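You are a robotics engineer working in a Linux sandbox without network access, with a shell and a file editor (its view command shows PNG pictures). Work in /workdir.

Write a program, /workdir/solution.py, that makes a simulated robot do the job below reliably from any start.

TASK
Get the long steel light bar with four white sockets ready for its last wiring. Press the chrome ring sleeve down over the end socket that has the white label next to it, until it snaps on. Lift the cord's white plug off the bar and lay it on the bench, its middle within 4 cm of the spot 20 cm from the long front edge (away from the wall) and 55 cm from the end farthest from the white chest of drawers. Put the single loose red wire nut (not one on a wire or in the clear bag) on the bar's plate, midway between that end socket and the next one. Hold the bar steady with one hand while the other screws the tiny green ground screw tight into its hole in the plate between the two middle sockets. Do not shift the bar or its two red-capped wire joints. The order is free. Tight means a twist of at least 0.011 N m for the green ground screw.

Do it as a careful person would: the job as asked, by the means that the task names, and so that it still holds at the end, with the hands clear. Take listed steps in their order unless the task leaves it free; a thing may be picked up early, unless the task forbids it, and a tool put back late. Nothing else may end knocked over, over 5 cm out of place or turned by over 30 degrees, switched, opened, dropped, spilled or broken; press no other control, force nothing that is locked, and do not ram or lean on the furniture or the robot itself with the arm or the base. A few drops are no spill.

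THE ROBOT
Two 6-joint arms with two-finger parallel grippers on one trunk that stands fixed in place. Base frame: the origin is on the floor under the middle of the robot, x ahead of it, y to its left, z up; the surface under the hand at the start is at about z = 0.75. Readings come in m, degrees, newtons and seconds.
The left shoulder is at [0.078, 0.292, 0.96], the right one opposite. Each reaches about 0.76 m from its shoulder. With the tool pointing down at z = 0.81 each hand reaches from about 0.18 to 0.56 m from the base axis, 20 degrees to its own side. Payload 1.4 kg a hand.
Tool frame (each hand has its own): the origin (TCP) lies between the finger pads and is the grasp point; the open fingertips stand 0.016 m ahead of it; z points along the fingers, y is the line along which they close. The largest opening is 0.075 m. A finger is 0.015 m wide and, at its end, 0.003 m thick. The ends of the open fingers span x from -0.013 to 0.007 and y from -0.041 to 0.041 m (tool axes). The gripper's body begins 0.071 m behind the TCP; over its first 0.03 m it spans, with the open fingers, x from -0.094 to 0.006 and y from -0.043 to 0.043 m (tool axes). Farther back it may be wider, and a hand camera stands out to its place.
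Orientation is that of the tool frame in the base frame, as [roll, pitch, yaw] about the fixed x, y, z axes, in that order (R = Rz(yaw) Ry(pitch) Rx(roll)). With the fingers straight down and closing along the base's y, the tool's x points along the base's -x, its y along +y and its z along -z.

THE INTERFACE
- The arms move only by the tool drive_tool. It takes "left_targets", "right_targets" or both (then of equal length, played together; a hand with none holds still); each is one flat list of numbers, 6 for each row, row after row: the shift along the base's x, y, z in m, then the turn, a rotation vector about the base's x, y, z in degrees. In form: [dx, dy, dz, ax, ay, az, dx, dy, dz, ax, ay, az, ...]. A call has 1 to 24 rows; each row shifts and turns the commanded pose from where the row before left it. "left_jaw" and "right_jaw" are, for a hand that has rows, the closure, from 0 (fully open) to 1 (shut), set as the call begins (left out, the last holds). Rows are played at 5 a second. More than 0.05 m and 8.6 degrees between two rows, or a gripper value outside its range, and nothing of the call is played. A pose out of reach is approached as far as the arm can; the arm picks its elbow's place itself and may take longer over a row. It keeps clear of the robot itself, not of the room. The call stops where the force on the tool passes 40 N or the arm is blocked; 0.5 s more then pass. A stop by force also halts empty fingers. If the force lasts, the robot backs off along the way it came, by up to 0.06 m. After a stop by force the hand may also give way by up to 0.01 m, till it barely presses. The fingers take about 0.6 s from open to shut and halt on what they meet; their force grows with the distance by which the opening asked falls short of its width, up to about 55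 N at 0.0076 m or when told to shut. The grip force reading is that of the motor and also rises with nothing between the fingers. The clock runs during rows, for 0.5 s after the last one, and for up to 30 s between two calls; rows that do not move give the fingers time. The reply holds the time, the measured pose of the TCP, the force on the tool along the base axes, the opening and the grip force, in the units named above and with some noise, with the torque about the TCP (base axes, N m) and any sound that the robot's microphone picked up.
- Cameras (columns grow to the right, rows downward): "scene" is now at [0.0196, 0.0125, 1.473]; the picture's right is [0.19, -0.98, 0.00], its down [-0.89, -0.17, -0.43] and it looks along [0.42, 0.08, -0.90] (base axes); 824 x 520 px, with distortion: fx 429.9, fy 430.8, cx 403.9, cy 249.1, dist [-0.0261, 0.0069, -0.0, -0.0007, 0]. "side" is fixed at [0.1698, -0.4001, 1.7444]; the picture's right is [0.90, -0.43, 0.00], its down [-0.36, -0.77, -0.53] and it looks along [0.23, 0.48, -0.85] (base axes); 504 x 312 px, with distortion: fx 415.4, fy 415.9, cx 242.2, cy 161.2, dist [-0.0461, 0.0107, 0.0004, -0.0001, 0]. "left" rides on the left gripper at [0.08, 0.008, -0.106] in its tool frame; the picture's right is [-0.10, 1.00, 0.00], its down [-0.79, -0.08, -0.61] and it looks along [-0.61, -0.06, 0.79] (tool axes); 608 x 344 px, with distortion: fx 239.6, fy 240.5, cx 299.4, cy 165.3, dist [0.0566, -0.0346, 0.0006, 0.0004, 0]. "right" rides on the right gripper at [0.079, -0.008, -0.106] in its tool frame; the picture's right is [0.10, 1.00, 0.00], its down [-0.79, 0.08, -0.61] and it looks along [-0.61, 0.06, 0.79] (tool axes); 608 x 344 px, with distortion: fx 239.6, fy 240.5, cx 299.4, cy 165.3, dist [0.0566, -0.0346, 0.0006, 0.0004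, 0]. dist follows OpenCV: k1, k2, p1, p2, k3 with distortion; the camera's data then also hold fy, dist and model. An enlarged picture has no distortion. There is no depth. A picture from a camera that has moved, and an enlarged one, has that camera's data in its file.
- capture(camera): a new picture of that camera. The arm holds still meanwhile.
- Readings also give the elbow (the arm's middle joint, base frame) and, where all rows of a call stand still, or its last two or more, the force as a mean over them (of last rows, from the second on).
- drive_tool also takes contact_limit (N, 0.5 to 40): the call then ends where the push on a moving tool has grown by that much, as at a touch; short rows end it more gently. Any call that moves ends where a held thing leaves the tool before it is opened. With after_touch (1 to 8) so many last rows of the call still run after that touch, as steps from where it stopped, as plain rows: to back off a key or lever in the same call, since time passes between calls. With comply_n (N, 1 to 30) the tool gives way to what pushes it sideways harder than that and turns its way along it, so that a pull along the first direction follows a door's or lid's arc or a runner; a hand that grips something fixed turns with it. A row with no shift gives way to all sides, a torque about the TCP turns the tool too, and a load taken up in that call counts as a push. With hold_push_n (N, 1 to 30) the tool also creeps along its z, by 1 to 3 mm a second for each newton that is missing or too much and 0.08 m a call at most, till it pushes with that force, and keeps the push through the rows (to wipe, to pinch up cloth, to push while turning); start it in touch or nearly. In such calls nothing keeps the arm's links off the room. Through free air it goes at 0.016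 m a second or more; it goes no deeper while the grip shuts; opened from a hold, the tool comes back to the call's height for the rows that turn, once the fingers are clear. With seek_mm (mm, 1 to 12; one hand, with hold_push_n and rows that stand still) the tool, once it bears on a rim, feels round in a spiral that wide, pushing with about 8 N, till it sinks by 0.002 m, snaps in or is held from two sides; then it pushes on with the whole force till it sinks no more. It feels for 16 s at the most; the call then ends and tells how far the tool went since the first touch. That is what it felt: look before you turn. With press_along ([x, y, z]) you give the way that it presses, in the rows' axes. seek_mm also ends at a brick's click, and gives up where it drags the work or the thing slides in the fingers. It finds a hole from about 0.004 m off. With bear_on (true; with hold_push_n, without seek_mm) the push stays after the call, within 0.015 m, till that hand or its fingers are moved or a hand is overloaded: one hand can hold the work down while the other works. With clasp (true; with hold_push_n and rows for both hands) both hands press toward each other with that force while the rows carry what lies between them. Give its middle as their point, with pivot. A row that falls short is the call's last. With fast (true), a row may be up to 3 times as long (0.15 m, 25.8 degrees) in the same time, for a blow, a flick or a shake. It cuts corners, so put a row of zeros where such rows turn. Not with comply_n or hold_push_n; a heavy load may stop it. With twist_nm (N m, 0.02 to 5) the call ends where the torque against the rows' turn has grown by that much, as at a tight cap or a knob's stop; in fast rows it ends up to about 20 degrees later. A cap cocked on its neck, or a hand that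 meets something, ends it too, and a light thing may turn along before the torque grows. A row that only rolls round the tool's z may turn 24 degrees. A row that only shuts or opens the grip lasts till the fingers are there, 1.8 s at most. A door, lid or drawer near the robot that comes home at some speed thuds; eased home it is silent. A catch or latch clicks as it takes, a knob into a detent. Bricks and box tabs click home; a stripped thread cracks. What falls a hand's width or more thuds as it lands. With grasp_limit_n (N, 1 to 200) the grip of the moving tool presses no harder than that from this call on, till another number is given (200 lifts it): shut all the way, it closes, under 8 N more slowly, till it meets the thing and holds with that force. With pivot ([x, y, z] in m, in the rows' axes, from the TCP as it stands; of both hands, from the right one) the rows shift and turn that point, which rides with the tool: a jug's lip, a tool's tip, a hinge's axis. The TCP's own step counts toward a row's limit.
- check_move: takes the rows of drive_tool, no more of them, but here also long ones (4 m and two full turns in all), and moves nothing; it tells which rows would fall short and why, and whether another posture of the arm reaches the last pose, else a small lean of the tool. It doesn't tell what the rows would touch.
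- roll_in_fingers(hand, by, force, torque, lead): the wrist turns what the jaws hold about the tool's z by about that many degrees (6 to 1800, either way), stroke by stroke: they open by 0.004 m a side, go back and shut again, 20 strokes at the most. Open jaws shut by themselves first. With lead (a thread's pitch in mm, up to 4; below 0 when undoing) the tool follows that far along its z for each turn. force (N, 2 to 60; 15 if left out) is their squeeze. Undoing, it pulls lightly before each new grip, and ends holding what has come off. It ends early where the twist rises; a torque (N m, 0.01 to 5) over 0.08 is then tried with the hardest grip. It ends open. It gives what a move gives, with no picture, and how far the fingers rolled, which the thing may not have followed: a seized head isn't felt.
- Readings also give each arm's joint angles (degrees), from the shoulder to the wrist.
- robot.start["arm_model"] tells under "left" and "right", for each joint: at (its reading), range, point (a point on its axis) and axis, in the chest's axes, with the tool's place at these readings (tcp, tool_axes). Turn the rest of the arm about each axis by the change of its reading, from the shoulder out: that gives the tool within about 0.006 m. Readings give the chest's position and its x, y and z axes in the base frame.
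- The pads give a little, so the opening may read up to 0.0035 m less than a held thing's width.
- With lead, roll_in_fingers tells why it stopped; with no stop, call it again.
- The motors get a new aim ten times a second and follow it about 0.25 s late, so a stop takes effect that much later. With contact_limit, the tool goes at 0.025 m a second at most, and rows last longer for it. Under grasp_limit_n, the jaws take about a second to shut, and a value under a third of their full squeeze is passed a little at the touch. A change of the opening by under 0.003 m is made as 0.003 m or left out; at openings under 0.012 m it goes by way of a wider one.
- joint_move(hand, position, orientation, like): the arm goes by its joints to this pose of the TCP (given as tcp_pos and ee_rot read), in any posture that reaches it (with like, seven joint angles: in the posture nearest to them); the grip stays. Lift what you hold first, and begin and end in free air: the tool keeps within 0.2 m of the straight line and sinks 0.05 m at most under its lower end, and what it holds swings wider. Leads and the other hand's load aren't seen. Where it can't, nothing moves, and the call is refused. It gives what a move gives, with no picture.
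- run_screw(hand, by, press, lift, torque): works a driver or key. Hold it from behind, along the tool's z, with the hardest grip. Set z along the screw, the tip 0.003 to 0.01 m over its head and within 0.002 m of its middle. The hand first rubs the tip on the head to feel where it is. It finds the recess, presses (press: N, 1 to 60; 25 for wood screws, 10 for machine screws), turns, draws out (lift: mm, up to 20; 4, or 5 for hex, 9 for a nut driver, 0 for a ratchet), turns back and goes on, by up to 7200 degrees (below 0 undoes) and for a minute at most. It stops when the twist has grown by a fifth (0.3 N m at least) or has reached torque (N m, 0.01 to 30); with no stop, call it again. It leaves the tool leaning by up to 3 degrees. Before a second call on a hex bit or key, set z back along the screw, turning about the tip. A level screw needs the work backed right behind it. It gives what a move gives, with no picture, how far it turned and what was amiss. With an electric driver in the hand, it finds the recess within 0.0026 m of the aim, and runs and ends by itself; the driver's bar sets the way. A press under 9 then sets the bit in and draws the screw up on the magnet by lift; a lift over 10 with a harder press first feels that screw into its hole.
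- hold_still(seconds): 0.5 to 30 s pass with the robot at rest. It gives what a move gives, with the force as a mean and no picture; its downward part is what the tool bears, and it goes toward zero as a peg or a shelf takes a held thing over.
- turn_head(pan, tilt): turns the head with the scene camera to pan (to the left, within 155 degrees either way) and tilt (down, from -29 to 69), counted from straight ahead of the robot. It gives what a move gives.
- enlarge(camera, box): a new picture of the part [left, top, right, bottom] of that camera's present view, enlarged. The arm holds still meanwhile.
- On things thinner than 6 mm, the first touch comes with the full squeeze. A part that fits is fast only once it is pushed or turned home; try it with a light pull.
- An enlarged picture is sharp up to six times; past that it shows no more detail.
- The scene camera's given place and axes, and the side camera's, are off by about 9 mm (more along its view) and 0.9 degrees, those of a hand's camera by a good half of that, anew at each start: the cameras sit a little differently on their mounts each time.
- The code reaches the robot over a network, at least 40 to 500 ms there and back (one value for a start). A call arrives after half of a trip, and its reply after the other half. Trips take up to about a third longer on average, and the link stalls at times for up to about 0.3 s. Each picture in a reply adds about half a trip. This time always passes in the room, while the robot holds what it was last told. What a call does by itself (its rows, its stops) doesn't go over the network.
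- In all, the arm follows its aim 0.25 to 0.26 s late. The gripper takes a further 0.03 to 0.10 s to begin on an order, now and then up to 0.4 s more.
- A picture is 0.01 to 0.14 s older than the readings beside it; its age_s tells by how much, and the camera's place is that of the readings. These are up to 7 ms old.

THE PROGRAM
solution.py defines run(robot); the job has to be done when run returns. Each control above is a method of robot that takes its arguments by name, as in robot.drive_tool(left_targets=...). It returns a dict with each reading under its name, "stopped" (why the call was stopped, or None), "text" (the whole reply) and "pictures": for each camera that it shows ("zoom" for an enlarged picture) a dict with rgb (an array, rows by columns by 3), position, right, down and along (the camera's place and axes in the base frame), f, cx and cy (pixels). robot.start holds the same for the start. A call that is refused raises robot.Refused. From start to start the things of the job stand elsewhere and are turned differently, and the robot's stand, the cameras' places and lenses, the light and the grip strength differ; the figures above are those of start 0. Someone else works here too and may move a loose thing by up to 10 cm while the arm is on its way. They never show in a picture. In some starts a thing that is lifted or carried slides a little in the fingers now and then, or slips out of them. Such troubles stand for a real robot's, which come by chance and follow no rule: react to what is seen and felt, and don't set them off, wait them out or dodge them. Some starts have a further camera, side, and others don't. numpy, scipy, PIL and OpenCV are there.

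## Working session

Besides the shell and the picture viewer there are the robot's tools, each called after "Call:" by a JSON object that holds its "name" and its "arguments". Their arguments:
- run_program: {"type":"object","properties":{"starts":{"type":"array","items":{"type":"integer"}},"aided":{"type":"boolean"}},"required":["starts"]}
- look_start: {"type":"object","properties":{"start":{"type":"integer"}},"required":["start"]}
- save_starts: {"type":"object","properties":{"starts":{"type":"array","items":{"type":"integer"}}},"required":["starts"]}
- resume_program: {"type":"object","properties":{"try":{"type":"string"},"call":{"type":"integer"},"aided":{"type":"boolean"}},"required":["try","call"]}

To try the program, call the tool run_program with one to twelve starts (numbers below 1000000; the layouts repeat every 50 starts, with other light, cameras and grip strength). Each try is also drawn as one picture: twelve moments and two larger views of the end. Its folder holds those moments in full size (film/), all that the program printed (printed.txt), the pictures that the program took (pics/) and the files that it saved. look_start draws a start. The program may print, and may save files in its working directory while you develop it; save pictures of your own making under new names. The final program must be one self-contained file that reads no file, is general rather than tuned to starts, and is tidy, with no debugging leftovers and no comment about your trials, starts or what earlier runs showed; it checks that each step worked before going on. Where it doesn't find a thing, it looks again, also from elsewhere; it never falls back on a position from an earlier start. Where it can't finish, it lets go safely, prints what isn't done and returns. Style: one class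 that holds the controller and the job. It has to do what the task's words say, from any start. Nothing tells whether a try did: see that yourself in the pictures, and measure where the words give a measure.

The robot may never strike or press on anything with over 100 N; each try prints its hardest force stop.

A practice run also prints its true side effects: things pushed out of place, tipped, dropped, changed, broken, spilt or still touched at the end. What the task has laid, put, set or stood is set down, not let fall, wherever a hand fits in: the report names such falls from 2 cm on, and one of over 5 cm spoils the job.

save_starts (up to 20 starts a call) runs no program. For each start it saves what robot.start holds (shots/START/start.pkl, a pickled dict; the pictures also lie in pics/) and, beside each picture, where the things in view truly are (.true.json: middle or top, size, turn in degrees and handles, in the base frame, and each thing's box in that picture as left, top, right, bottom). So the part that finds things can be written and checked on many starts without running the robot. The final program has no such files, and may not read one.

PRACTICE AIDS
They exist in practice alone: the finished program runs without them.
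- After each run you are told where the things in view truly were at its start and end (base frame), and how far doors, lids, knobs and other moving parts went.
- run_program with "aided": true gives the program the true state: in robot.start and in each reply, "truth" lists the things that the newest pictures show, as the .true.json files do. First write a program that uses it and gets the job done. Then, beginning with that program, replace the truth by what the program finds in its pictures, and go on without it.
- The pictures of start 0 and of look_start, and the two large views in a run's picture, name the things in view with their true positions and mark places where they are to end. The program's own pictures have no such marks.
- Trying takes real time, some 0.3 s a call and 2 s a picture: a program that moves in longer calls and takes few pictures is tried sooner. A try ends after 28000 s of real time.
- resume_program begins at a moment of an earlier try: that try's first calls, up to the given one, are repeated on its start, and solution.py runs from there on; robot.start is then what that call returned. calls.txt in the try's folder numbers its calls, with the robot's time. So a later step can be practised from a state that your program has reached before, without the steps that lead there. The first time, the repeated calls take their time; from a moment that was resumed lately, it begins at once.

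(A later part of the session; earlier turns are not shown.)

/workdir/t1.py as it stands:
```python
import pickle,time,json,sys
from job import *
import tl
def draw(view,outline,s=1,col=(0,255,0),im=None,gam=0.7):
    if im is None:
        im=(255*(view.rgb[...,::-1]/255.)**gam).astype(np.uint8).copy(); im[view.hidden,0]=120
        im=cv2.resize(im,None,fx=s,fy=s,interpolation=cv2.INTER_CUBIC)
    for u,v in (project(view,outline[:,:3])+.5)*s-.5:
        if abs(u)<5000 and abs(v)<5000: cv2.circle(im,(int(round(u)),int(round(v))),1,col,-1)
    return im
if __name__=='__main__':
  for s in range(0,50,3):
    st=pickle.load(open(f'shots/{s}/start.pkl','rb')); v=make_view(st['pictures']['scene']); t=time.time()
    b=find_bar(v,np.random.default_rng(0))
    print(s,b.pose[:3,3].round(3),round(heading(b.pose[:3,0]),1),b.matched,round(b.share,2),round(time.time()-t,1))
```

View /workdir/v/a.png

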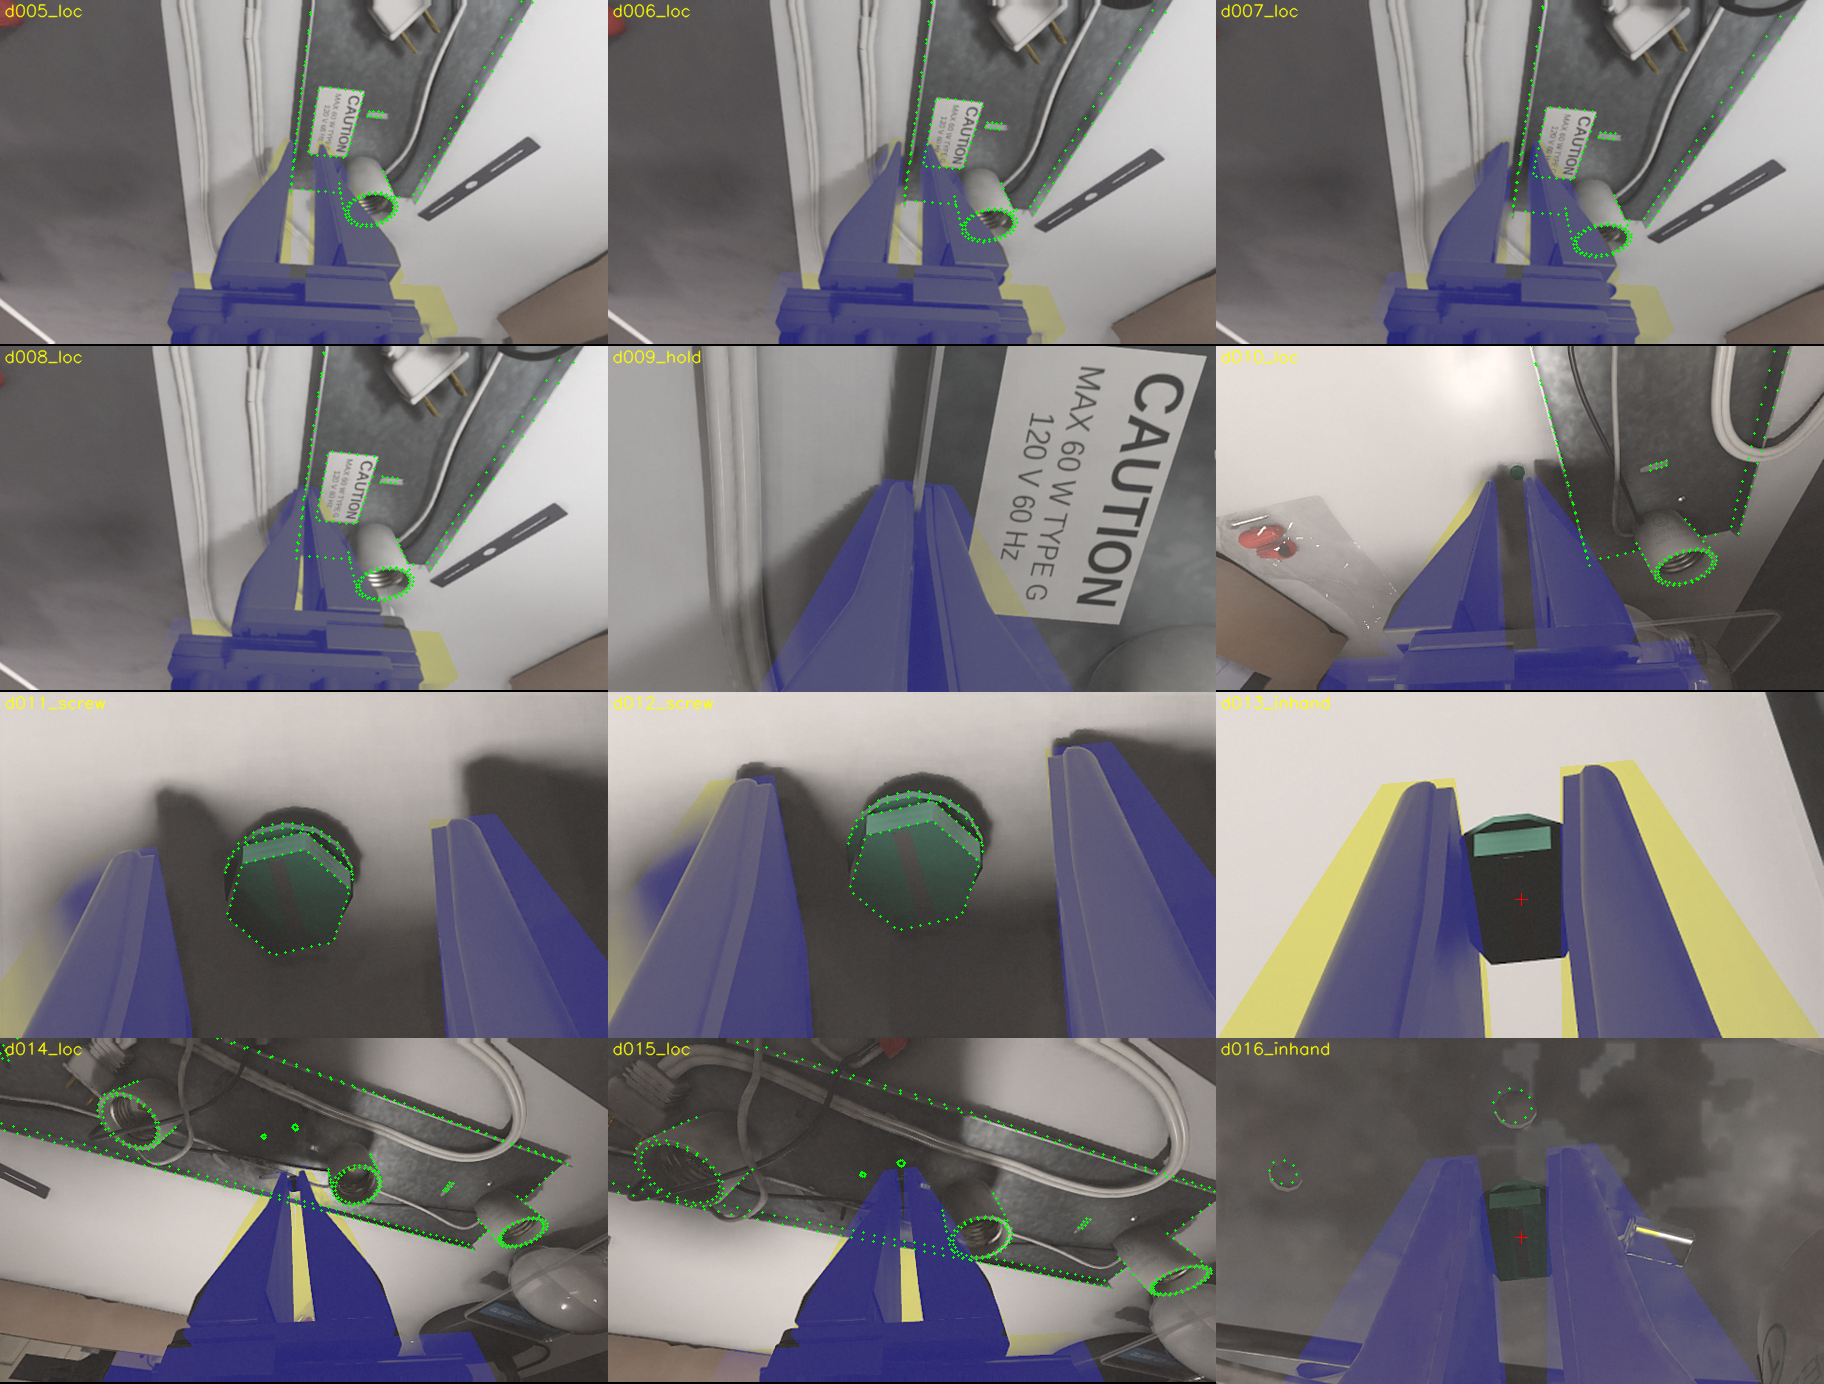

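```bash
cd /workdir; ls; wc -l job.py dev.py solution.py; cat job.py
```

```text
__pycache__
ba.py
ba2.pkl
ba2.py
ba7.pkl
barm.py
dev.py
devlib.py
fiterr.py
heavy
job.py
ortho.py
pics
res7.pkl
runs
shots
solution.py
start0
t1.py
t2.py
t3.py
t4.py
t5.py
tl.py
trk.py
v
  697 job.py
   84 dev.py
   33 solution.py
  814 total
"""Gets the light bar ready for its last wiring: ground screw, chrome sleeve, plug and wire nut."""
from types import SimpleNamespace as Record

import cv2
import numpy as np
from scipy.spatial.transform import Rotation

MM = 0.001
BENCH = 0.75
UP = np.array([0.0, 0.0, 1.0])

# The bar, in its own frame: x along it toward the label, z up from the bench.
SOCKETS = np.array([-217.5, -72.5, 72.5, 217.5]) * MM
SOCKET_TOP = 40.5 * MM
PLATE = 1.5 * MM
GROUND_HOLE = np.array([-23.4 * MM, -12.6 * MM, PLATE])
LABEL = np.array([179 * MM, -27.65 * MM, PLATE])

# The screw.
SCREW_HEIGHT = 6 * MM


# The gripper, in the tool's frame.
TIP = 16 * MM
PAD_FRONT = 5.5 * MM
OPEN = 75 * MM
PAD_CORNERS = np.array([[PAD_FRONT, side * OPEN / 2, TIP] for side in (-1, 1)])
JOINTS = [0, 1, 3, 4, 5, 6]


class Failed(Exception):
    """A step can't be finished."""


# ---------------------------------------------------------------- geometry

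def rigid(place=(0, 0, 0), turn=np.eye(3)):
    pose = np.eye(4)
    pose[:3, :3], pose[:3, 3] = turn, place
    return pose


def spin(vector):
    return Rotation.from_rotvec(vector).as_matrix()


def about_z(degrees):
    return spin(np.radians(degrees) * UP)


def rotvec(turn):
    return Rotation.from_matrix(turn).as_rotvec()


def put(pose, points):
    return np.asarray(points, float) @ pose[:3, :3].T + pose[:3, 3]


def heading(vector):
    return np.degrees(np.arctan2(vector[1], vector[0]))


def level(degrees):
    return about_z(degrees)[:, 0]


def wrap(degrees, period=360):
    return (degrees + period / 2) % period - period / 2


def size(vector):
    return float(np.linalg.norm(vector))


def motion(twist, pivot):
    """The rigid motion that turns about the pivot by twist[3:] and shifts by twist[:3]."""
    turn = spin(twist[3:])
    return rigid(pivot - turn @ pivot + twist[:3], turn)


def tool_at(tip, yaw, lean=0.0, toward=None):
    """The tool's pose with its fingertips at tip, its camera looking to yaw and its fingers leaning."""
    axis = np.cross(level(yaw if toward is None else toward), UP)
    turn = spin(np.radians(lean) * axis) @ about_z(yaw) @ np.diag([-1.0, 1.0, -1.0])
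    return rigid(np.asarray(tip) - TIP * turn[:, 2], turn)


def forward(arm, angles):
    """The tool's pose at these joint angles, and how it shifts and turns with each of them."""
    pose, points, axes = np.eye(4), [], []
    for point, axis, angle in zip(arm.points, arm.axes, angles - arm.zero):
        points.append(put(pose, point))
        axes.append(pose[:3, :3] @ axis)
        pose = pose @ motion(np.r_[0, 0, 0, angle * axis], point)
    pose = pose @ arm.home
    return pose, np.vstack([np.cross(axes, pose[:3, 3] - points).T, np.transpose(axes)])


def difference(goal, pose):
    return np.r_[goal[:3, 3] - pose[:3, 3], rotvec(goal[:3, :3] @ pose[:3, :3].T)]


def inverse(arm, goal, angles):
    """The joint angles that come nearest to the goal, and by how much they miss it."""
    scale = np.array([1, 1, 1, 0.3, 0.3, 0.3])
    for _ in range(40):
        pose, jacobian = forward(arm, angles)
        miss, jacobian = scale * difference(goal, pose), scale[:, None] * jacobian
        if size(miss) < 1e-6:
            break
        step = np.linalg.solve(jacobian.T @ jacobian + 1e-6 * np.eye(6), jacobian.T @ miss)
        angles = np.clip(angles + step * min(1, 0.3 / np.abs(step).max()), *arm.limits.T)
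    return angles, size(miss)


# ---------------------------------------------------------------- pictures

def make_view(picture):
    """A picture without distortion, with its camera's pose (x right, y down, z ahead)."""
    rgb, f, cx, cy = picture["rgb"], picture["f"], picture["cx"], picture["cy"]
    if "dist" in picture:
        lens = np.array([[f, 0, cx], [0, picture.get("fy", f), cy], [0, 0, 1]])
        ideal = np.array([[f, 0, cx], [0, f, cy], [0, 0, 1]])
        maps = cv2.initUndistortRectifyMap(lens, picture["dist"], None, ideal, rgb.shape[1::-1], cv2.CV_32FC1)
        rgb = cv2.remap(rgb, *maps, cv2.INTER_CUBIC, borderMode=cv2.BORDER_REPLICATE)
    axes = Rotation.from_matrix(np.transpose([picture[k] for k in ("right", "down", "along")])).as_matrix()
    return Record(rgb=rgb, f=f, centre=np.array([cx, cy]), pose=rigid(picture["position"], axes),
                  hidden=np.zeros(rgb.shape[:2], bool))


def project(view, points):
    local = (np.asarray(points) - view.pose[:3, 3]) @ view.pose[:3, :3]
    return view.centre + view.f * local[..., :2] / np.maximum(local[..., 2:], 1e-3)


def rays(view, pixels):
    flat = (np.asarray(pixels, float) - view.centre) / view.f
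    return np.concatenate([flat, np.ones_like(flat[..., :1])], -1) @ view.pose[:3, :3].T


def on_level(view, pixels, z):
    ray = rays(view, pixels)
    return view.pose[:3, 3] + ray * (z - view.pose[2, 3]) / np.minimum(ray[..., 2:], -1e-3)


def sample(image, pixels, method=cv2.INTER_LINEAR):
    pixels = pixels.astype(np.float32)
    return np.concatenate([cv2.remap(image, part, None, method)
                           for part in np.array_split(pixels, len(pixels) // 30000 + 1)])


def visible(view, pixels):
    inside = np.all((pixels > 2) & (pixels < np.array(view.hidden.shape[::-1]) - 3), -1)
    column, row = np.where(inside[..., None], pixels, 0).round().astype(int).T
    return inside & ~view.hidden[row, column].T


def gradients(view):
    """The slope of the picture's brightness, or of its tint (if it has one) where that is steeper."""
    def slope_of(image):
        return np.dstack([cv2.Sobel(image, cv2.CV_32F, 1, 0), cv2.Sobel(image, cv2.CV_32F, 0, 1)]) / 8

    slope = slope_of(cv2.GaussianBlur(np.sqrt(view.rgb.astype(np.float32).mean(2) + 4), (0, 0), 0.8))
    if hasattr(view, "tint"):
        tint = slope_of(view.tint)
        slope = np.where(np.linalg.norm(tint, axis=2, keepdims=True) > np.linalg.norm(slope, axis=2, keepdims=True),
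                         tint, slope)
    slope[view.hidden] = 0
    return slope


def doubled(vectors, floor=0.0):
    """Directions with their angle doubled, so that opposite ones agree; short ones fade out."""
    x, y = vectors[..., 0], vectors[..., 1]
    return np.stack([x * x - y * y, 2 * x * y], -1) / (x * x + y * y + floor ** 2 + 1e-12)[..., None]


# An outline is an array with a row for each edge point: its place, its tangent and its weight.

def circle(centre, radius, count, weight=1.0):
    angle = np.linspace(0, 2 * np.pi, count, endpoint=False) + 0.1
    out = np.c_[np.cos(angle), np.sin(angle), 0 * angle]
    return np.c_[centre + radius * out, np.cross(UP, out), np.full(count, weight)]


def polyline(corners, spacing, weight=1.0):
    rows = []
    for a, b in zip(np.array(corners[:-1], float), np.array(corners[1:], float)):
        count = max(1, round(size(b - a) / spacing))
        rows += [np.r_[a + (b - a) * (k + 0.5) / count, (b - a) / size(b - a), weight] for k in range(count)]
    return np.array(rows)


def placed(outline, pose):
    return np.c_[put(pose, outline[:, :3]), outline[:, 3:6] @ pose[:3, :3].T, outline[:, 6]]


def facing(outline, centre, eye):
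    """Which points of a circle lie on the side that is turned to the eye."""
    return ((outline[:, :2] - centre[:2]) * (eye[:2] - outline[:, :2])).sum(1) > 0


def wall_lines(foot, radius, heights, eye, weight):
    """The two outermost lines of an upright cylinder, as seen from the eye."""
    half = np.degrees(np.arccos(min(1, radius / size((eye - foot)[:2]))))
    return [polyline([foot + radius * level(heading(eye - foot) + side * half) + z * UP for z in heights], 5 * MM, weight)
            for side in (-1, 1)]


def bar_outline(pose, view):
    """The edges of the bar that the camera can see."""
    eye, parts = put(np.linalg.inv(pose), view.pose[:3, 3]), []
    for x in SOCKETS:
        top = np.array([x, 0, SOCKET_TOP])
        far, near = circle(top, 17 * MM, 28, 1.5), circle(top, 16.45 * MM, 28)
        parts += [far[~facing(far, top, eye)], near[facing(near, top, eye)], circle(top, 14.75 * MM, 28, 1.5)]
        parts += wall_lines(top * [1, 1, 0], 17.05 * MM, (8 * MM, 38 * MM), eye, 1.5)
    parts += [circle(GROUND_HOLE, 1.95 * MM, 10), circle([-2.3 * MM, 1.7 * MM, PLATE], 1.45 * MM, 8, 0.7)]
    label = [LABEL + [x * 25.4 * MM, y * 14.25 * MM, 0] for x, y in ((-1, -1), (1, -1), (1, 1), (-1, 1), (-1, -1))]
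    parts.append(polyline(label, 5 * MM, 1.5))
    for side in (-1, 1):
        foot = 0 if side * eye[1] > 52 * MM else PLATE
        for y, z, weight in ((52.2 * MM, 8.3 * MM, 0.9), (52 * MM, foot, 0.4)):
            parts.append(polyline([(x * MM, side * y, z) for x in (-241, 241)], 8 * MM, weight))
        parts.append(polyline([(side * 241 * MM, y * MM, PLATE) for y in (-45, 45)], 6.5 * MM))
        for x in (166, 169.7):
            parts.append(polyline([(side * x * MM, y * MM, PLATE) for y in (-8.5, 3.5)], 3 * MM))
    outline = np.vstack(parts)
    for x in SOCKETS:
        sight, socket = eye - outline[:, :3], [x, 0] - outline[:, :2]
        nearest = np.clip((socket * sight[:, :2]).sum(1) / (sight[:, :2] ** 2).sum(1),
                          0, np.maximum((SOCKET_TOP - outline[:, 2]) / sight[:, 2], 0))
        clear = np.linalg.norm(socket - nearest[:, None] * sight[:, :2], axis=1) > 16.5 * MM
        outline = outline[clear | (outline[:, 2] > SOCKET_TOP - MM)]
    return placed(outline, pose)


def screw_outline(pose, view):
    """The edges of the screw's hexagon head and washer; the pose is that of the middle of its top."""
    eye = put(np.linalg.inv(pose), view.pose[:3, 3])
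    corners = [4.456 * MM * level(angle) for angle in range(30, 400, 60)]
    foot = polyline([corner - 2.52 * MM * UP for corner in corners], 0.6 * MM, 0.5)
    washer = np.vstack([circle(-depth * MM * UP, 4.55 * MM, 40, 0.7) for depth in (2.52, 3.25)])
    turned_to_eye = (np.cross(foot[:, 3:6], UP) * (eye - foot[:, :3])).sum(1) > 0.2 * size(eye)
    return placed(np.vstack([polyline(corners, 0.6 * MM), foot[turned_to_eye],
                             washer[facing(washer, np.zeros(3), eye)]]), pose)


def seen_edges(view, outline):
    """Where the outline's points lie in the picture, their normals there and their pixels per metre."""
    pixels = project(view, outline[:, :3])
    along = project(view, outline[:, :3] + 1e-4 * outline[:, 3:6]) - pixels
    length = np.linalg.norm(along, axis=1) + 1e-9
    return pixels, along[:, ::-1] * [-1, 1] / length[:, None], length * 1e4


def moved_pixels(view, points, twists, pivot):
    """The points' pixels after each of these motions."""
    turns = (view.pose[:3, :3].T @ spin(twists[:, 3:])).astype(np.float32)
    origins = ((pivot + twists[:, :3] - view.pose[:3, 3]) @ view.pose[:3, :3]).astype(np.float32)
    local = (points - pivot).astype(np.float32) @ turns.transpose(0, 2, 1) + origins[:, None]
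    return view.centre.astype(np.float32) + np.float32(view.f) * local[..., :2] / np.maximum(local[..., 2:], 1e-3)


def search(view, slope, outline, pivot, spread, count, random):
    """Anneals a swarm of guesses, in units of the spread, toward the best match of edge directions."""
    pixels, normals, scale = seen_edges(view, outline)
    near = np.flatnonzero(np.all((pixels > -40) & (pixels < np.array(slope.shape[1::-1]) + 40), 1))
    guesses = random.normal(size=(count, spread.shape[1]))
    guesses[0] = 0
    if len(near) < 8:
        return guesses[0]
    wanted = doubled(normals) * (outline[:, 6] * np.sqrt(scale / np.median(scale[near])))[:, None]
    directions, jitter = doubled(slope, 0.15), 0.35 * (6000 / max(count, 6000)) ** 0.3
    for blur, keep, children in ((4, 400, 10), (3, 200, 12), (2.2, 120, 16), (1.6, 60, 24), (1.1, 30, 30),
                                 (0.8, 10, 60), (0.6, 1, 0)):
        used = random.permutation(near)[:max(120, 2000000 // len(guesses))]
        field = cv2.GaussianBlur(directions, (0, 0), blur)
        score = np.concatenate([
            np.einsum("npk,pk->n", sample(field, moved_pixels(view, outline[used, :3], part @ spread.T, pivot)),
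                      wanted[used].astype(np.float32))
            for part in np.array_split(guesses, len(guesses) // 4000 + 1)])
        best = guesses[np.argsort(0.004 * (guesses ** 2).sum(1) - score / max(score.max(), 1e-6))[:keep]]
        young = np.repeat(best, children, 0)
        apart = best[random.integers(keep, size=len(young))] - best[random.integers(keep, size=len(young))]
        young += (0.25 * apart * random.random((len(young), 1))
                  + jitter * random.normal(size=young.shape) * random.random((len(young), 1)))
        guesses, jitter = np.vstack([best, young]), jitter * 0.6
    return guesses[0]


def nearest_edges(view, slope, outline, reach):
    """The picture's edge next to each point of the outline, sought along its normal."""
    pixels, normals, _ = seen_edges(view, outline)
    steps = np.arange(-reach, reach + 0.01, 0.25)
    probes = sample(slope, pixels[:, None] + normals[:, None] * steps[:, None], cv2.INTER_CUBIC)
    across = np.abs((probes * normals[:, None]).sum(2))
    along = np.abs((probes * (normals[:, None, ::-1] * [1, -1])).sum(2))
    peak = (across > 2 * along) & (across > 0.05)
    peak[:, 1:-1] &= (across[:, 1:-1] >= across[:, :-2]) & (across[:, 1:-1] > across[:, 2:])
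    peak[:, [0, -1]] = False
    strength = peak * np.sqrt(across) * np.exp(-0.5 * (steps / (0.7 * reach)) ** 2)
    shown = visible(view, pixels)
    return pixels + normals * steps[strength.argmax(1), None], normals, shown & peak.any(1), shown


def fit(view, outline, pivot, spread, random, count=6000, slack=1.0):
    """Moves the outline onto the picture's edges. The spread's columns are the twists it may make.

    Gives the motion, its information matrix, the count of points that match and their share of those in view.
    """
    slope = gradients(view)
    guess = search(view, slope, outline, pivot, spread, count, random) if count else np.zeros(spread.shape[1])
    information, matched, shown = np.zeros((6, 6)), 0, np.zeros(1)
    for reach in (3, 2, 1.5, 1.5):
        edges, normals, found, shown = nearest_edges(
            view, slope, placed(outline, motion(spread @ guess, pivot)), reach * slack)
        if found.sum() < 6:
            break
        for _ in range(3):
            twists = spread @ guess + np.vstack([np.zeros(6), 1e-3 * np.eye(6)])
            gaps = ((moved_pixels(view, outline[found, :3], twists, pivot) - edges[found]) * normals[found]).sum(2)
            jacobian, gap = (gaps[1:] - gaps[0]).T / 1e-3, gaps[0]
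            weight = outline[found, 6] / (1 + (gap / (0.5 * slack)) ** 2) / (0.7 * slack) ** 2
            information = jacobian.T @ (jacobian * weight[:, None])
            guess = guess - np.linalg.solve(spread.T @ information @ spread + np.eye(len(guess)),
< truncated lines 359-446 >
...round, or None."""
    grey = cv2.resize(view.rgb.astype(np.float32).mean(2), None, fx=3, fy=3, interpolation=cv2.INTER_CUBIC)
    column, row = np.meshgrid(np.arange(grey.shape[1]), np.arange(grey.shape[0]))
    window = (np.abs(column - 3 * guess[0]) < 0.33 * view.f) & (np.abs(row - 3 * guess[1]) < 0.33 * view.f)
    dark, bright = np.percentile(grey[window], [1, 60])
    _, labels = cv2.connectedComponents(((grey < (dark + bright) / 2) & window).astype(np.uint8))
    foot = labels[row[window].max()]
    if bright < dark + 40 or not foot.any():
        return None
    finger = labels == np.bincount(foot[foot > 0]).argmax()
    corner = np.argmax(np.where(finger, 0.8 * inward * column - row, -np.inf))
    x, y = column.flat[corner], row.flat[corner]
    ground = (np.hypot(column - x, row - y) < 0.09 * view.f) & (row < y - 0.02 * view.f)
    if not ground.any() or grey[ground].min() < dark + 0.7 * (bright - dark):
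        return None
    return (np.array([x, y]) + 0.5) / 3 - 0.5


def gripper_hulls(width):
    """Corner points of the two fingers and of the gripper's body."""
    finger = np.array([(6, 0, 16), (-8, 0, 16), (6, 4, 16), (-8, 4, 16), (-39, 0, -21), (-59, 0, -47),
                       (6, 9, -15), (6, 18, -32), (6, 24, -64), (6, 0, -64), (-59, 24, -64)]) * MM
    body = np.array([(x, y, z) for x in (-94, 6) for y in (-43, 43) for z in (-68, -80)]) * MM
    return [(finger + [0, width / 2, 0]) * [1, side, 1] for side in (-1, 1)] + [body]


class Job:
    def __init__(self, robot):
        self.robot = robot
        self.now = dict(robot.start)
        self.random = np.random.default_rng(0)
        self.left, self.right = self.model_arm("left"), self.model_arm("right")
        self.bar = None

    # ------------------------------------------------------------ the arms

    def model_arm(self, name):
        """An arm's kinematics and camera mount. Its errors are six joint offsets and a shift."""
        model = self.now["arm_model"][name]
        chest = rigid(self.now["chest position"], np.transpose(self.now["chest axes"]))
        axes = np.array(model["axis"])[JOINTS] @ chest[:3, :3].T
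        home = chest @ rigid(model["tcp"], np.transpose(model["tool_axes"]))
        home[:3, :3] = Rotation.from_matrix(home[:3, :3]).as_matrix()
        whole = make_view(self.now["pictures"][name])
        lens = np.linalg.inv(home) @ whole.pose
        zero = np.radians(model["at"])[JOINTS]
        return Record(name=name, points=put(chest, model["point"])[JOINTS], zero=zero, home=home,
                      axes=axes / np.linalg.norm(axes, axis=1, keepdims=True),
                      limits=np.radians(model["range"])[JOINTS], lens=lens, mount=lens, reading=home,
                      errors=np.zeros(9), seen_at=zero, whole=whole,
                      doubt=np.diag(np.r_[np.radians([1.2, 0.8, 0.8, 0.8, 0.8, 3.5]), [0.012, 0.012, 0.008]] ** 2))

    def call(self, control, **arguments):
        reply = getattr(self.robot, control)(**arguments)
        self.now.update(reply)
        for arm in (self.left, self.right):
            if arm.name + "_tcp_pos" in reply:
                turn = Rotation.from_euler("xyz", reply[arm.name + "_ee_rot"], degrees=True).as_matrix()
                arm.reading = rigid(reply[arm.name + "_tcp_pos"], turn)
        return reply

    def read(self, arm, what):
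        return np.array(self.now[f"{arm.name}_{what}"])

    def angles(self, arm):
        """The joint angles as they truly stand."""
        return inverse(arm, arm.reading, np.radians(self.read(arm, "joint angles"))[JOINTS])[0] + arm.errors[:6]

    def pose(self, arm):
        """The tool's true pose."""
        return rigid(arm.errors[6:]) @ forward(arm, self.angles(arm))[0]

    def tip(self, arm):
        return put(self.pose(arm), TIP * UP)

    def solve(self, arm, goal):
        """The true joint angles for a true pose, and by how much they miss it."""
        goal = rigid(-arm.errors[6:]) @ goal
        bearing = heading(goal[:3, 3] - arm.points[0])
        roll, sense = np.clip(wrap(heading(-goal[:3, 0]) - bearing), -110, 110), arm.axes[0, 2]
        return inverse(arm, goal, np.radians([sense * bearing, 45, 90, 45, 90, -sense * roll]))

    def reachable(self, arm, goal):
        angles, miss = self.solve(arm, goal)
        read = angles - arm.errors[:6]
        room = np.degrees(np.minimum(read - arm.limits[:, 0], arm.limits[:, 1] - read))
        return miss < 1e-4 and room.min() > 2 and room[2] > 16

    def as_read(self, arm, goal):
        """What the readings say when the tool truly stands at the goal."""
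        angles, _ = self.solve(arm, goal)
        return (forward(arm, angles - arm.errors[:6])[0] @ np.linalg.inv(forward(arm, angles)[0])
                @ rigid(-arm.errors[6:]) @ goal)

    def upright(self, arm, tip, yaw, least=0):
        """The most upright pose in reach with the fingertips at tip; it leans away from the shoulder."""
        for lean in np.arange(least, 45, 1.0):
            goal = tool_at(tip, yaw, lean, heading(tip - arm.points[0]))
            if self.reachable(arm, goal):
                return goal
        raise Failed(f"the {arm.name} hand can't reach {np.round(tip, 2)}")

    def bearing(self, arm, point):
        return heading(point - arm.points[0])

    def play(self, arm, rows, width=None, **options):
        """Plays rows of shifts and turns (m and radians), up to the first stop."""
        rows = np.reshape(rows, (-1, 6)) * [1, 1, 1, *[np.degrees(1)] * 3]
        if width is not None:
            options[arm.name + "_jaw"] = float(np.clip(1 - width / OPEN, 0, 1))
        for first in range(0, len(rows), 24):
            reply = self.call("drive_tool", **{arm.name + "_targets": rows[first:first + 24].ravel().tolist()}, **options)
            if reply["stopped"]:
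                break
        return reply

    def move(self, arm, *goals, step=0.025, rest=1, **options):
        """Moves in straight lines through true poses."""
        rows, last = [], arm.reading
        for goal in goals:
            aim = self.as_read(arm, goal)
            way = difference(aim, last)
            count = int(np.ceil(max(size(way[:3]) / step, size(way[3:]) / min(0.12, 6 * step), 1)))
            rows, last = rows + [way / count] * count, aim
        return self.play(arm, rows + [np.zeros(6)] * rest, **options)

    def settle(self, arm, goal, aside=1.0 * MM, height=1.0 * MM, tries=14, **options):
        """Creeps up on a pose against the joints' friction; tells whether the fingertips got there."""
        for left in range(tries, -1, -1):
            miss, turn = put(goal, TIP * UP) - self.tip(arm), difference(goal, self.pose(arm))[3:]
            turn = turn * (size(turn) > np.radians(1.5))
            if size(miss[:2]) < aside and abs(miss[2]) < height and not turn.any():
                return True
            if left:
                count = int(np.clip(size(miss) / (2 * MM), 3, 10))
                self.play(arm, [0.6 * np.r_[miss, turn] / count] * count + [np.zeros(6)], **options)
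        return False

    def swing(self, arm, goal, **options):
        """Goes through free air by the joints, so that every pose on the way is in reach."""
        start, end = self.angles(arm), self.solve(arm, goal)[0]
        count = int(np.abs(end - start).max() / np.radians(4)) + 1
        poses = [forward(arm, start + (end - start) * k / count - arm.errors[:6])[0] for k in range(count + 1)]
        rows = []
        for before, after in zip(poses, poses[1:]):
            way = difference(after, before)
            parts = int(max(size(way[:3]) / 0.04, size(way[3:]) / 0.14)) + 1
            rows += [way / parts] * parts
        return self.play(arm, rows + [np.zeros(6)], **options)

    def set_jaws(self, arm, width, **options):
        self.play(arm, np.zeros((3, 6)), width, **options)
        return float(self.read(arm, "width"))

    # ------------------------------------------------------------ the cameras

    def look(self, arm, at=None, zoom=1.0):
        """A picture from a hand, enlarged round a point if one is given."""
        if at is None:
            view = make_view(self.robot.capture(camera=arm.name)["pictures"][arm.name])
        else:
            whole = arm.whole
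            whole.pose = self.pose(arm) @ arm.mount
            view = self.enlarged(arm.name, whole, at, zoom)
        arm.reading = view.pose @ np.linalg.inv(arm.lens)
        view.pose = self.pose(arm) @ arm.mount
        hidden = np.zeros(view.hidden.shape, np.uint8)
        for hull in gripper_hulls(float(self.read(arm, "width"))):
            corners = cv2.convexHull(project(view, put(self.pose(arm), hull)).astype(np.int32))
            cv2.fillConvexPoly(hidden, corners, 1)
        view.hidden = cv2.dilate(hidden, np.ones((5, 5))) > 0
        return view

    def enlarged(self, camera, whole, at, zoom):
        frame = np.array(whole.rgb.shape[1::-1])
        corner = np.clip(project(whole, at) - frame / zoom / 2, 0, frame - frame / zoom)
        box = np.r_[corner, corner + frame / zoom].round().astype(int).tolist()
        return make_view(self.robot.enlarge(camera=camera, box=box)["pictures"]["zoom"])

    def plain_ground_poses(self, arm):
        """Poses over the bar from which the fingertips show against bright bench, the best first."""
        grey = self.overview.rgb.astype(np.float32).mean(2)
        patch = np.array([(x, y) for x in np.arange(-14, 15, 2) for y in np.arange(-14, 15, 2)])
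        eye, poses = Record(**vars(arm.whole)), []
        for x in np.arange(-0.2, 0.21, 0.025):
            tip = put(self.bar, [x, 0, 0.11])
            bearing = self.bearing(arm, tip)
            for lean in (15, 25):
                for yaw in (bearing, bearing / 2, 0):
                    pose = tool_at(tip - 0.02 * level(bearing), yaw, lean, bearing)
                    eye.pose = pose @ arm.mount
                    ground = on_level(eye, project(eye, put(pose, PAD_CORNERS))[:, None] + patch, BENCH)
                    shade = sample(grey, project(self.overview, ground))
                    if self.reachable(arm, pose):
                        poses.append((shade.min() / (shade.mean() + 20) - 0.002 * abs(bearing), pose))
        return [pose for _, pose in sorted(poses, key=lambda entry: -entry[0])]

    def calibrate(self, arm):
        """Finds where the camera truly sits from the open fingers' corners, and then where the hand is."""
        sights, tried = [None, None], []
        for pose in self.plain_ground_poses(arm):
            if any(size(difference(pose, other)[:3]) < 0.03 for other in tried) or len(tried) == 6:
                continue
            tried.append(pose)
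            self.swing(arm, pose, width=OPEN)
            view = self.look(arm, put(self.pose(arm), PAD_CORNERS.mean(0)), 2.6)
            view.pose = arm.lens
            for k, guess in enumerate(project(view, PAD_CORNERS)):
                pixel = pad_corner(view, guess, 1 - 2 * k)
                if pixel is not None:
                    sights[k] = rays(view, pixel) / size(rays(view, pixel))
            if any(sight is None for sight in sights):
                continue
            normal = np.cross(*sights) / size(np.cross(*sights))
            turn = spin(np.cross(normal, normal * [1, 0, 1]))
            across = [np.eye(3) - np.outer(turn @ sight, turn @ sight) for sight in sights]
            place = np.linalg.solve(sum(across), sum(a @ corner for a, corner in zip(across, PAD_CORNERS)))
            if abs(normal[1]) < 0.04 and size(place - arm.lens[:3, 3]) < 0.035:
                arm.mount = rigid(place, turn @ arm.lens[:3, :3])
                if self.locate(arm).located:
                    return
        raise Failed(f"the {arm.name} hand's camera can't be calibrated")

    def locate(self, arm, view=None):
        """Learns the arm's errors from how the bar lies in the hand's picture; gives the picture."""
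        view = view or self.look(arm)
        angles, pose = self.angles(arm), self.pose(arm)
        travel = np.abs(angles - arm.errors[:6] - arm.seen_at)
        drift = np.r_[np.radians(0.1) + 0.012 * travel, np.full(3, 0.3 * MM + 0.002 * travel[:4].max())]
        doubt = arm.doubt + np.diag(drift ** 2)
        jacobian = np.c_[forward(arm, angles)[1], np.eye(6, 3)]
        spread = np.linalg.cholesky(jacobian @ doubt @ jacobian.T)
        outline = bar_outline(self.bar, view)
        for wider, count in ((1, 40000 if size(spread[:3]) > 0.012 else 6000), (2, 60000)):
            result = fit(view, outline, pose[:3, 3], wider * spread, self.random, count)
            if result.matched >= 50 and result.share > 0.5:
                break
        else:
            view.located = False
            return view
        truly = np.linalg.inv(result.motion) @ pose
        gain = doubt @ jacobian.T @ np.linalg.inv(jacobian @ doubt @ jacobian.T)
        for _ in range(3):
            arm.errors = arm.errors + gain @ difference(truly, self.pose(arm))
        arm.doubt = np.linalg.inv(np.linalg.inv(doubt) + 0.2 * jacobian.T @ result.information @ jacobian)
        arm.seen_at = self.angles(arm) - arm.errors[:6]
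        view.pose, view.located = self.pose(arm) @ arm.mount, True
        return view

    # ------------------------------------------------------------ the survey

    def park(self, arm):
        """Takes a hand up and to its own side, out of the head's view of the work."""
        tip = np.array([0.3, 0.44 * np.sign(arm.points[0, 1]), BENCH + 0.2])
        self.swing(arm, self.upright(arm, tip, self.bearing(arm, tip)))

    def survey(self):
        for arm in (self.left, self.right):
            self.park(arm)
        self.call("turn_head", pan=0, tilt=58)
        whole = make_view(self.robot.capture(camera="scene")["pictures"]["scene"])
        found = find_bar(whole, self.random)
        view = self.enlarged("scene", whole, found.pose[:3, 3], 2.2)
        best = None
        for way in (0, 180):
            pose = found.pose @ rigid(turn=about_z(way))
            result = fit(view, bar_outline(pose, view), pose[:3, 3], np.diag([2, 2, 5, 15, 15, 8]) * MM, self.random)
            if best is None or result.matched > best.matched:
                best, best.pose = result, result.motion @ pose
        self.bar = rigid([*best.pose[:2, 3], BENCH], about_z(heading(best.pose[:3, 0])))
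        self.overview = view
        view.pose = self.bar @ np.linalg.inv(best.pose) @ view.pose

    # ------------------------------------------------------------ the ground screw

    def measure_screw(self, arm, guess, turn=np.eye(3)):
        """The pose of the top of the screw's head from a close picture, or None."""
        view = self.look(arm, guess, 8)
        best = fit_screw(view, guess, turn, self.random)
        self.debug(view, "screw", best and screw_outline(best.pose, view), best)
        return best.pose if best and best.share > 0.5 and best.matched > 25 else None

    def debug(self, *a):
        pass
```

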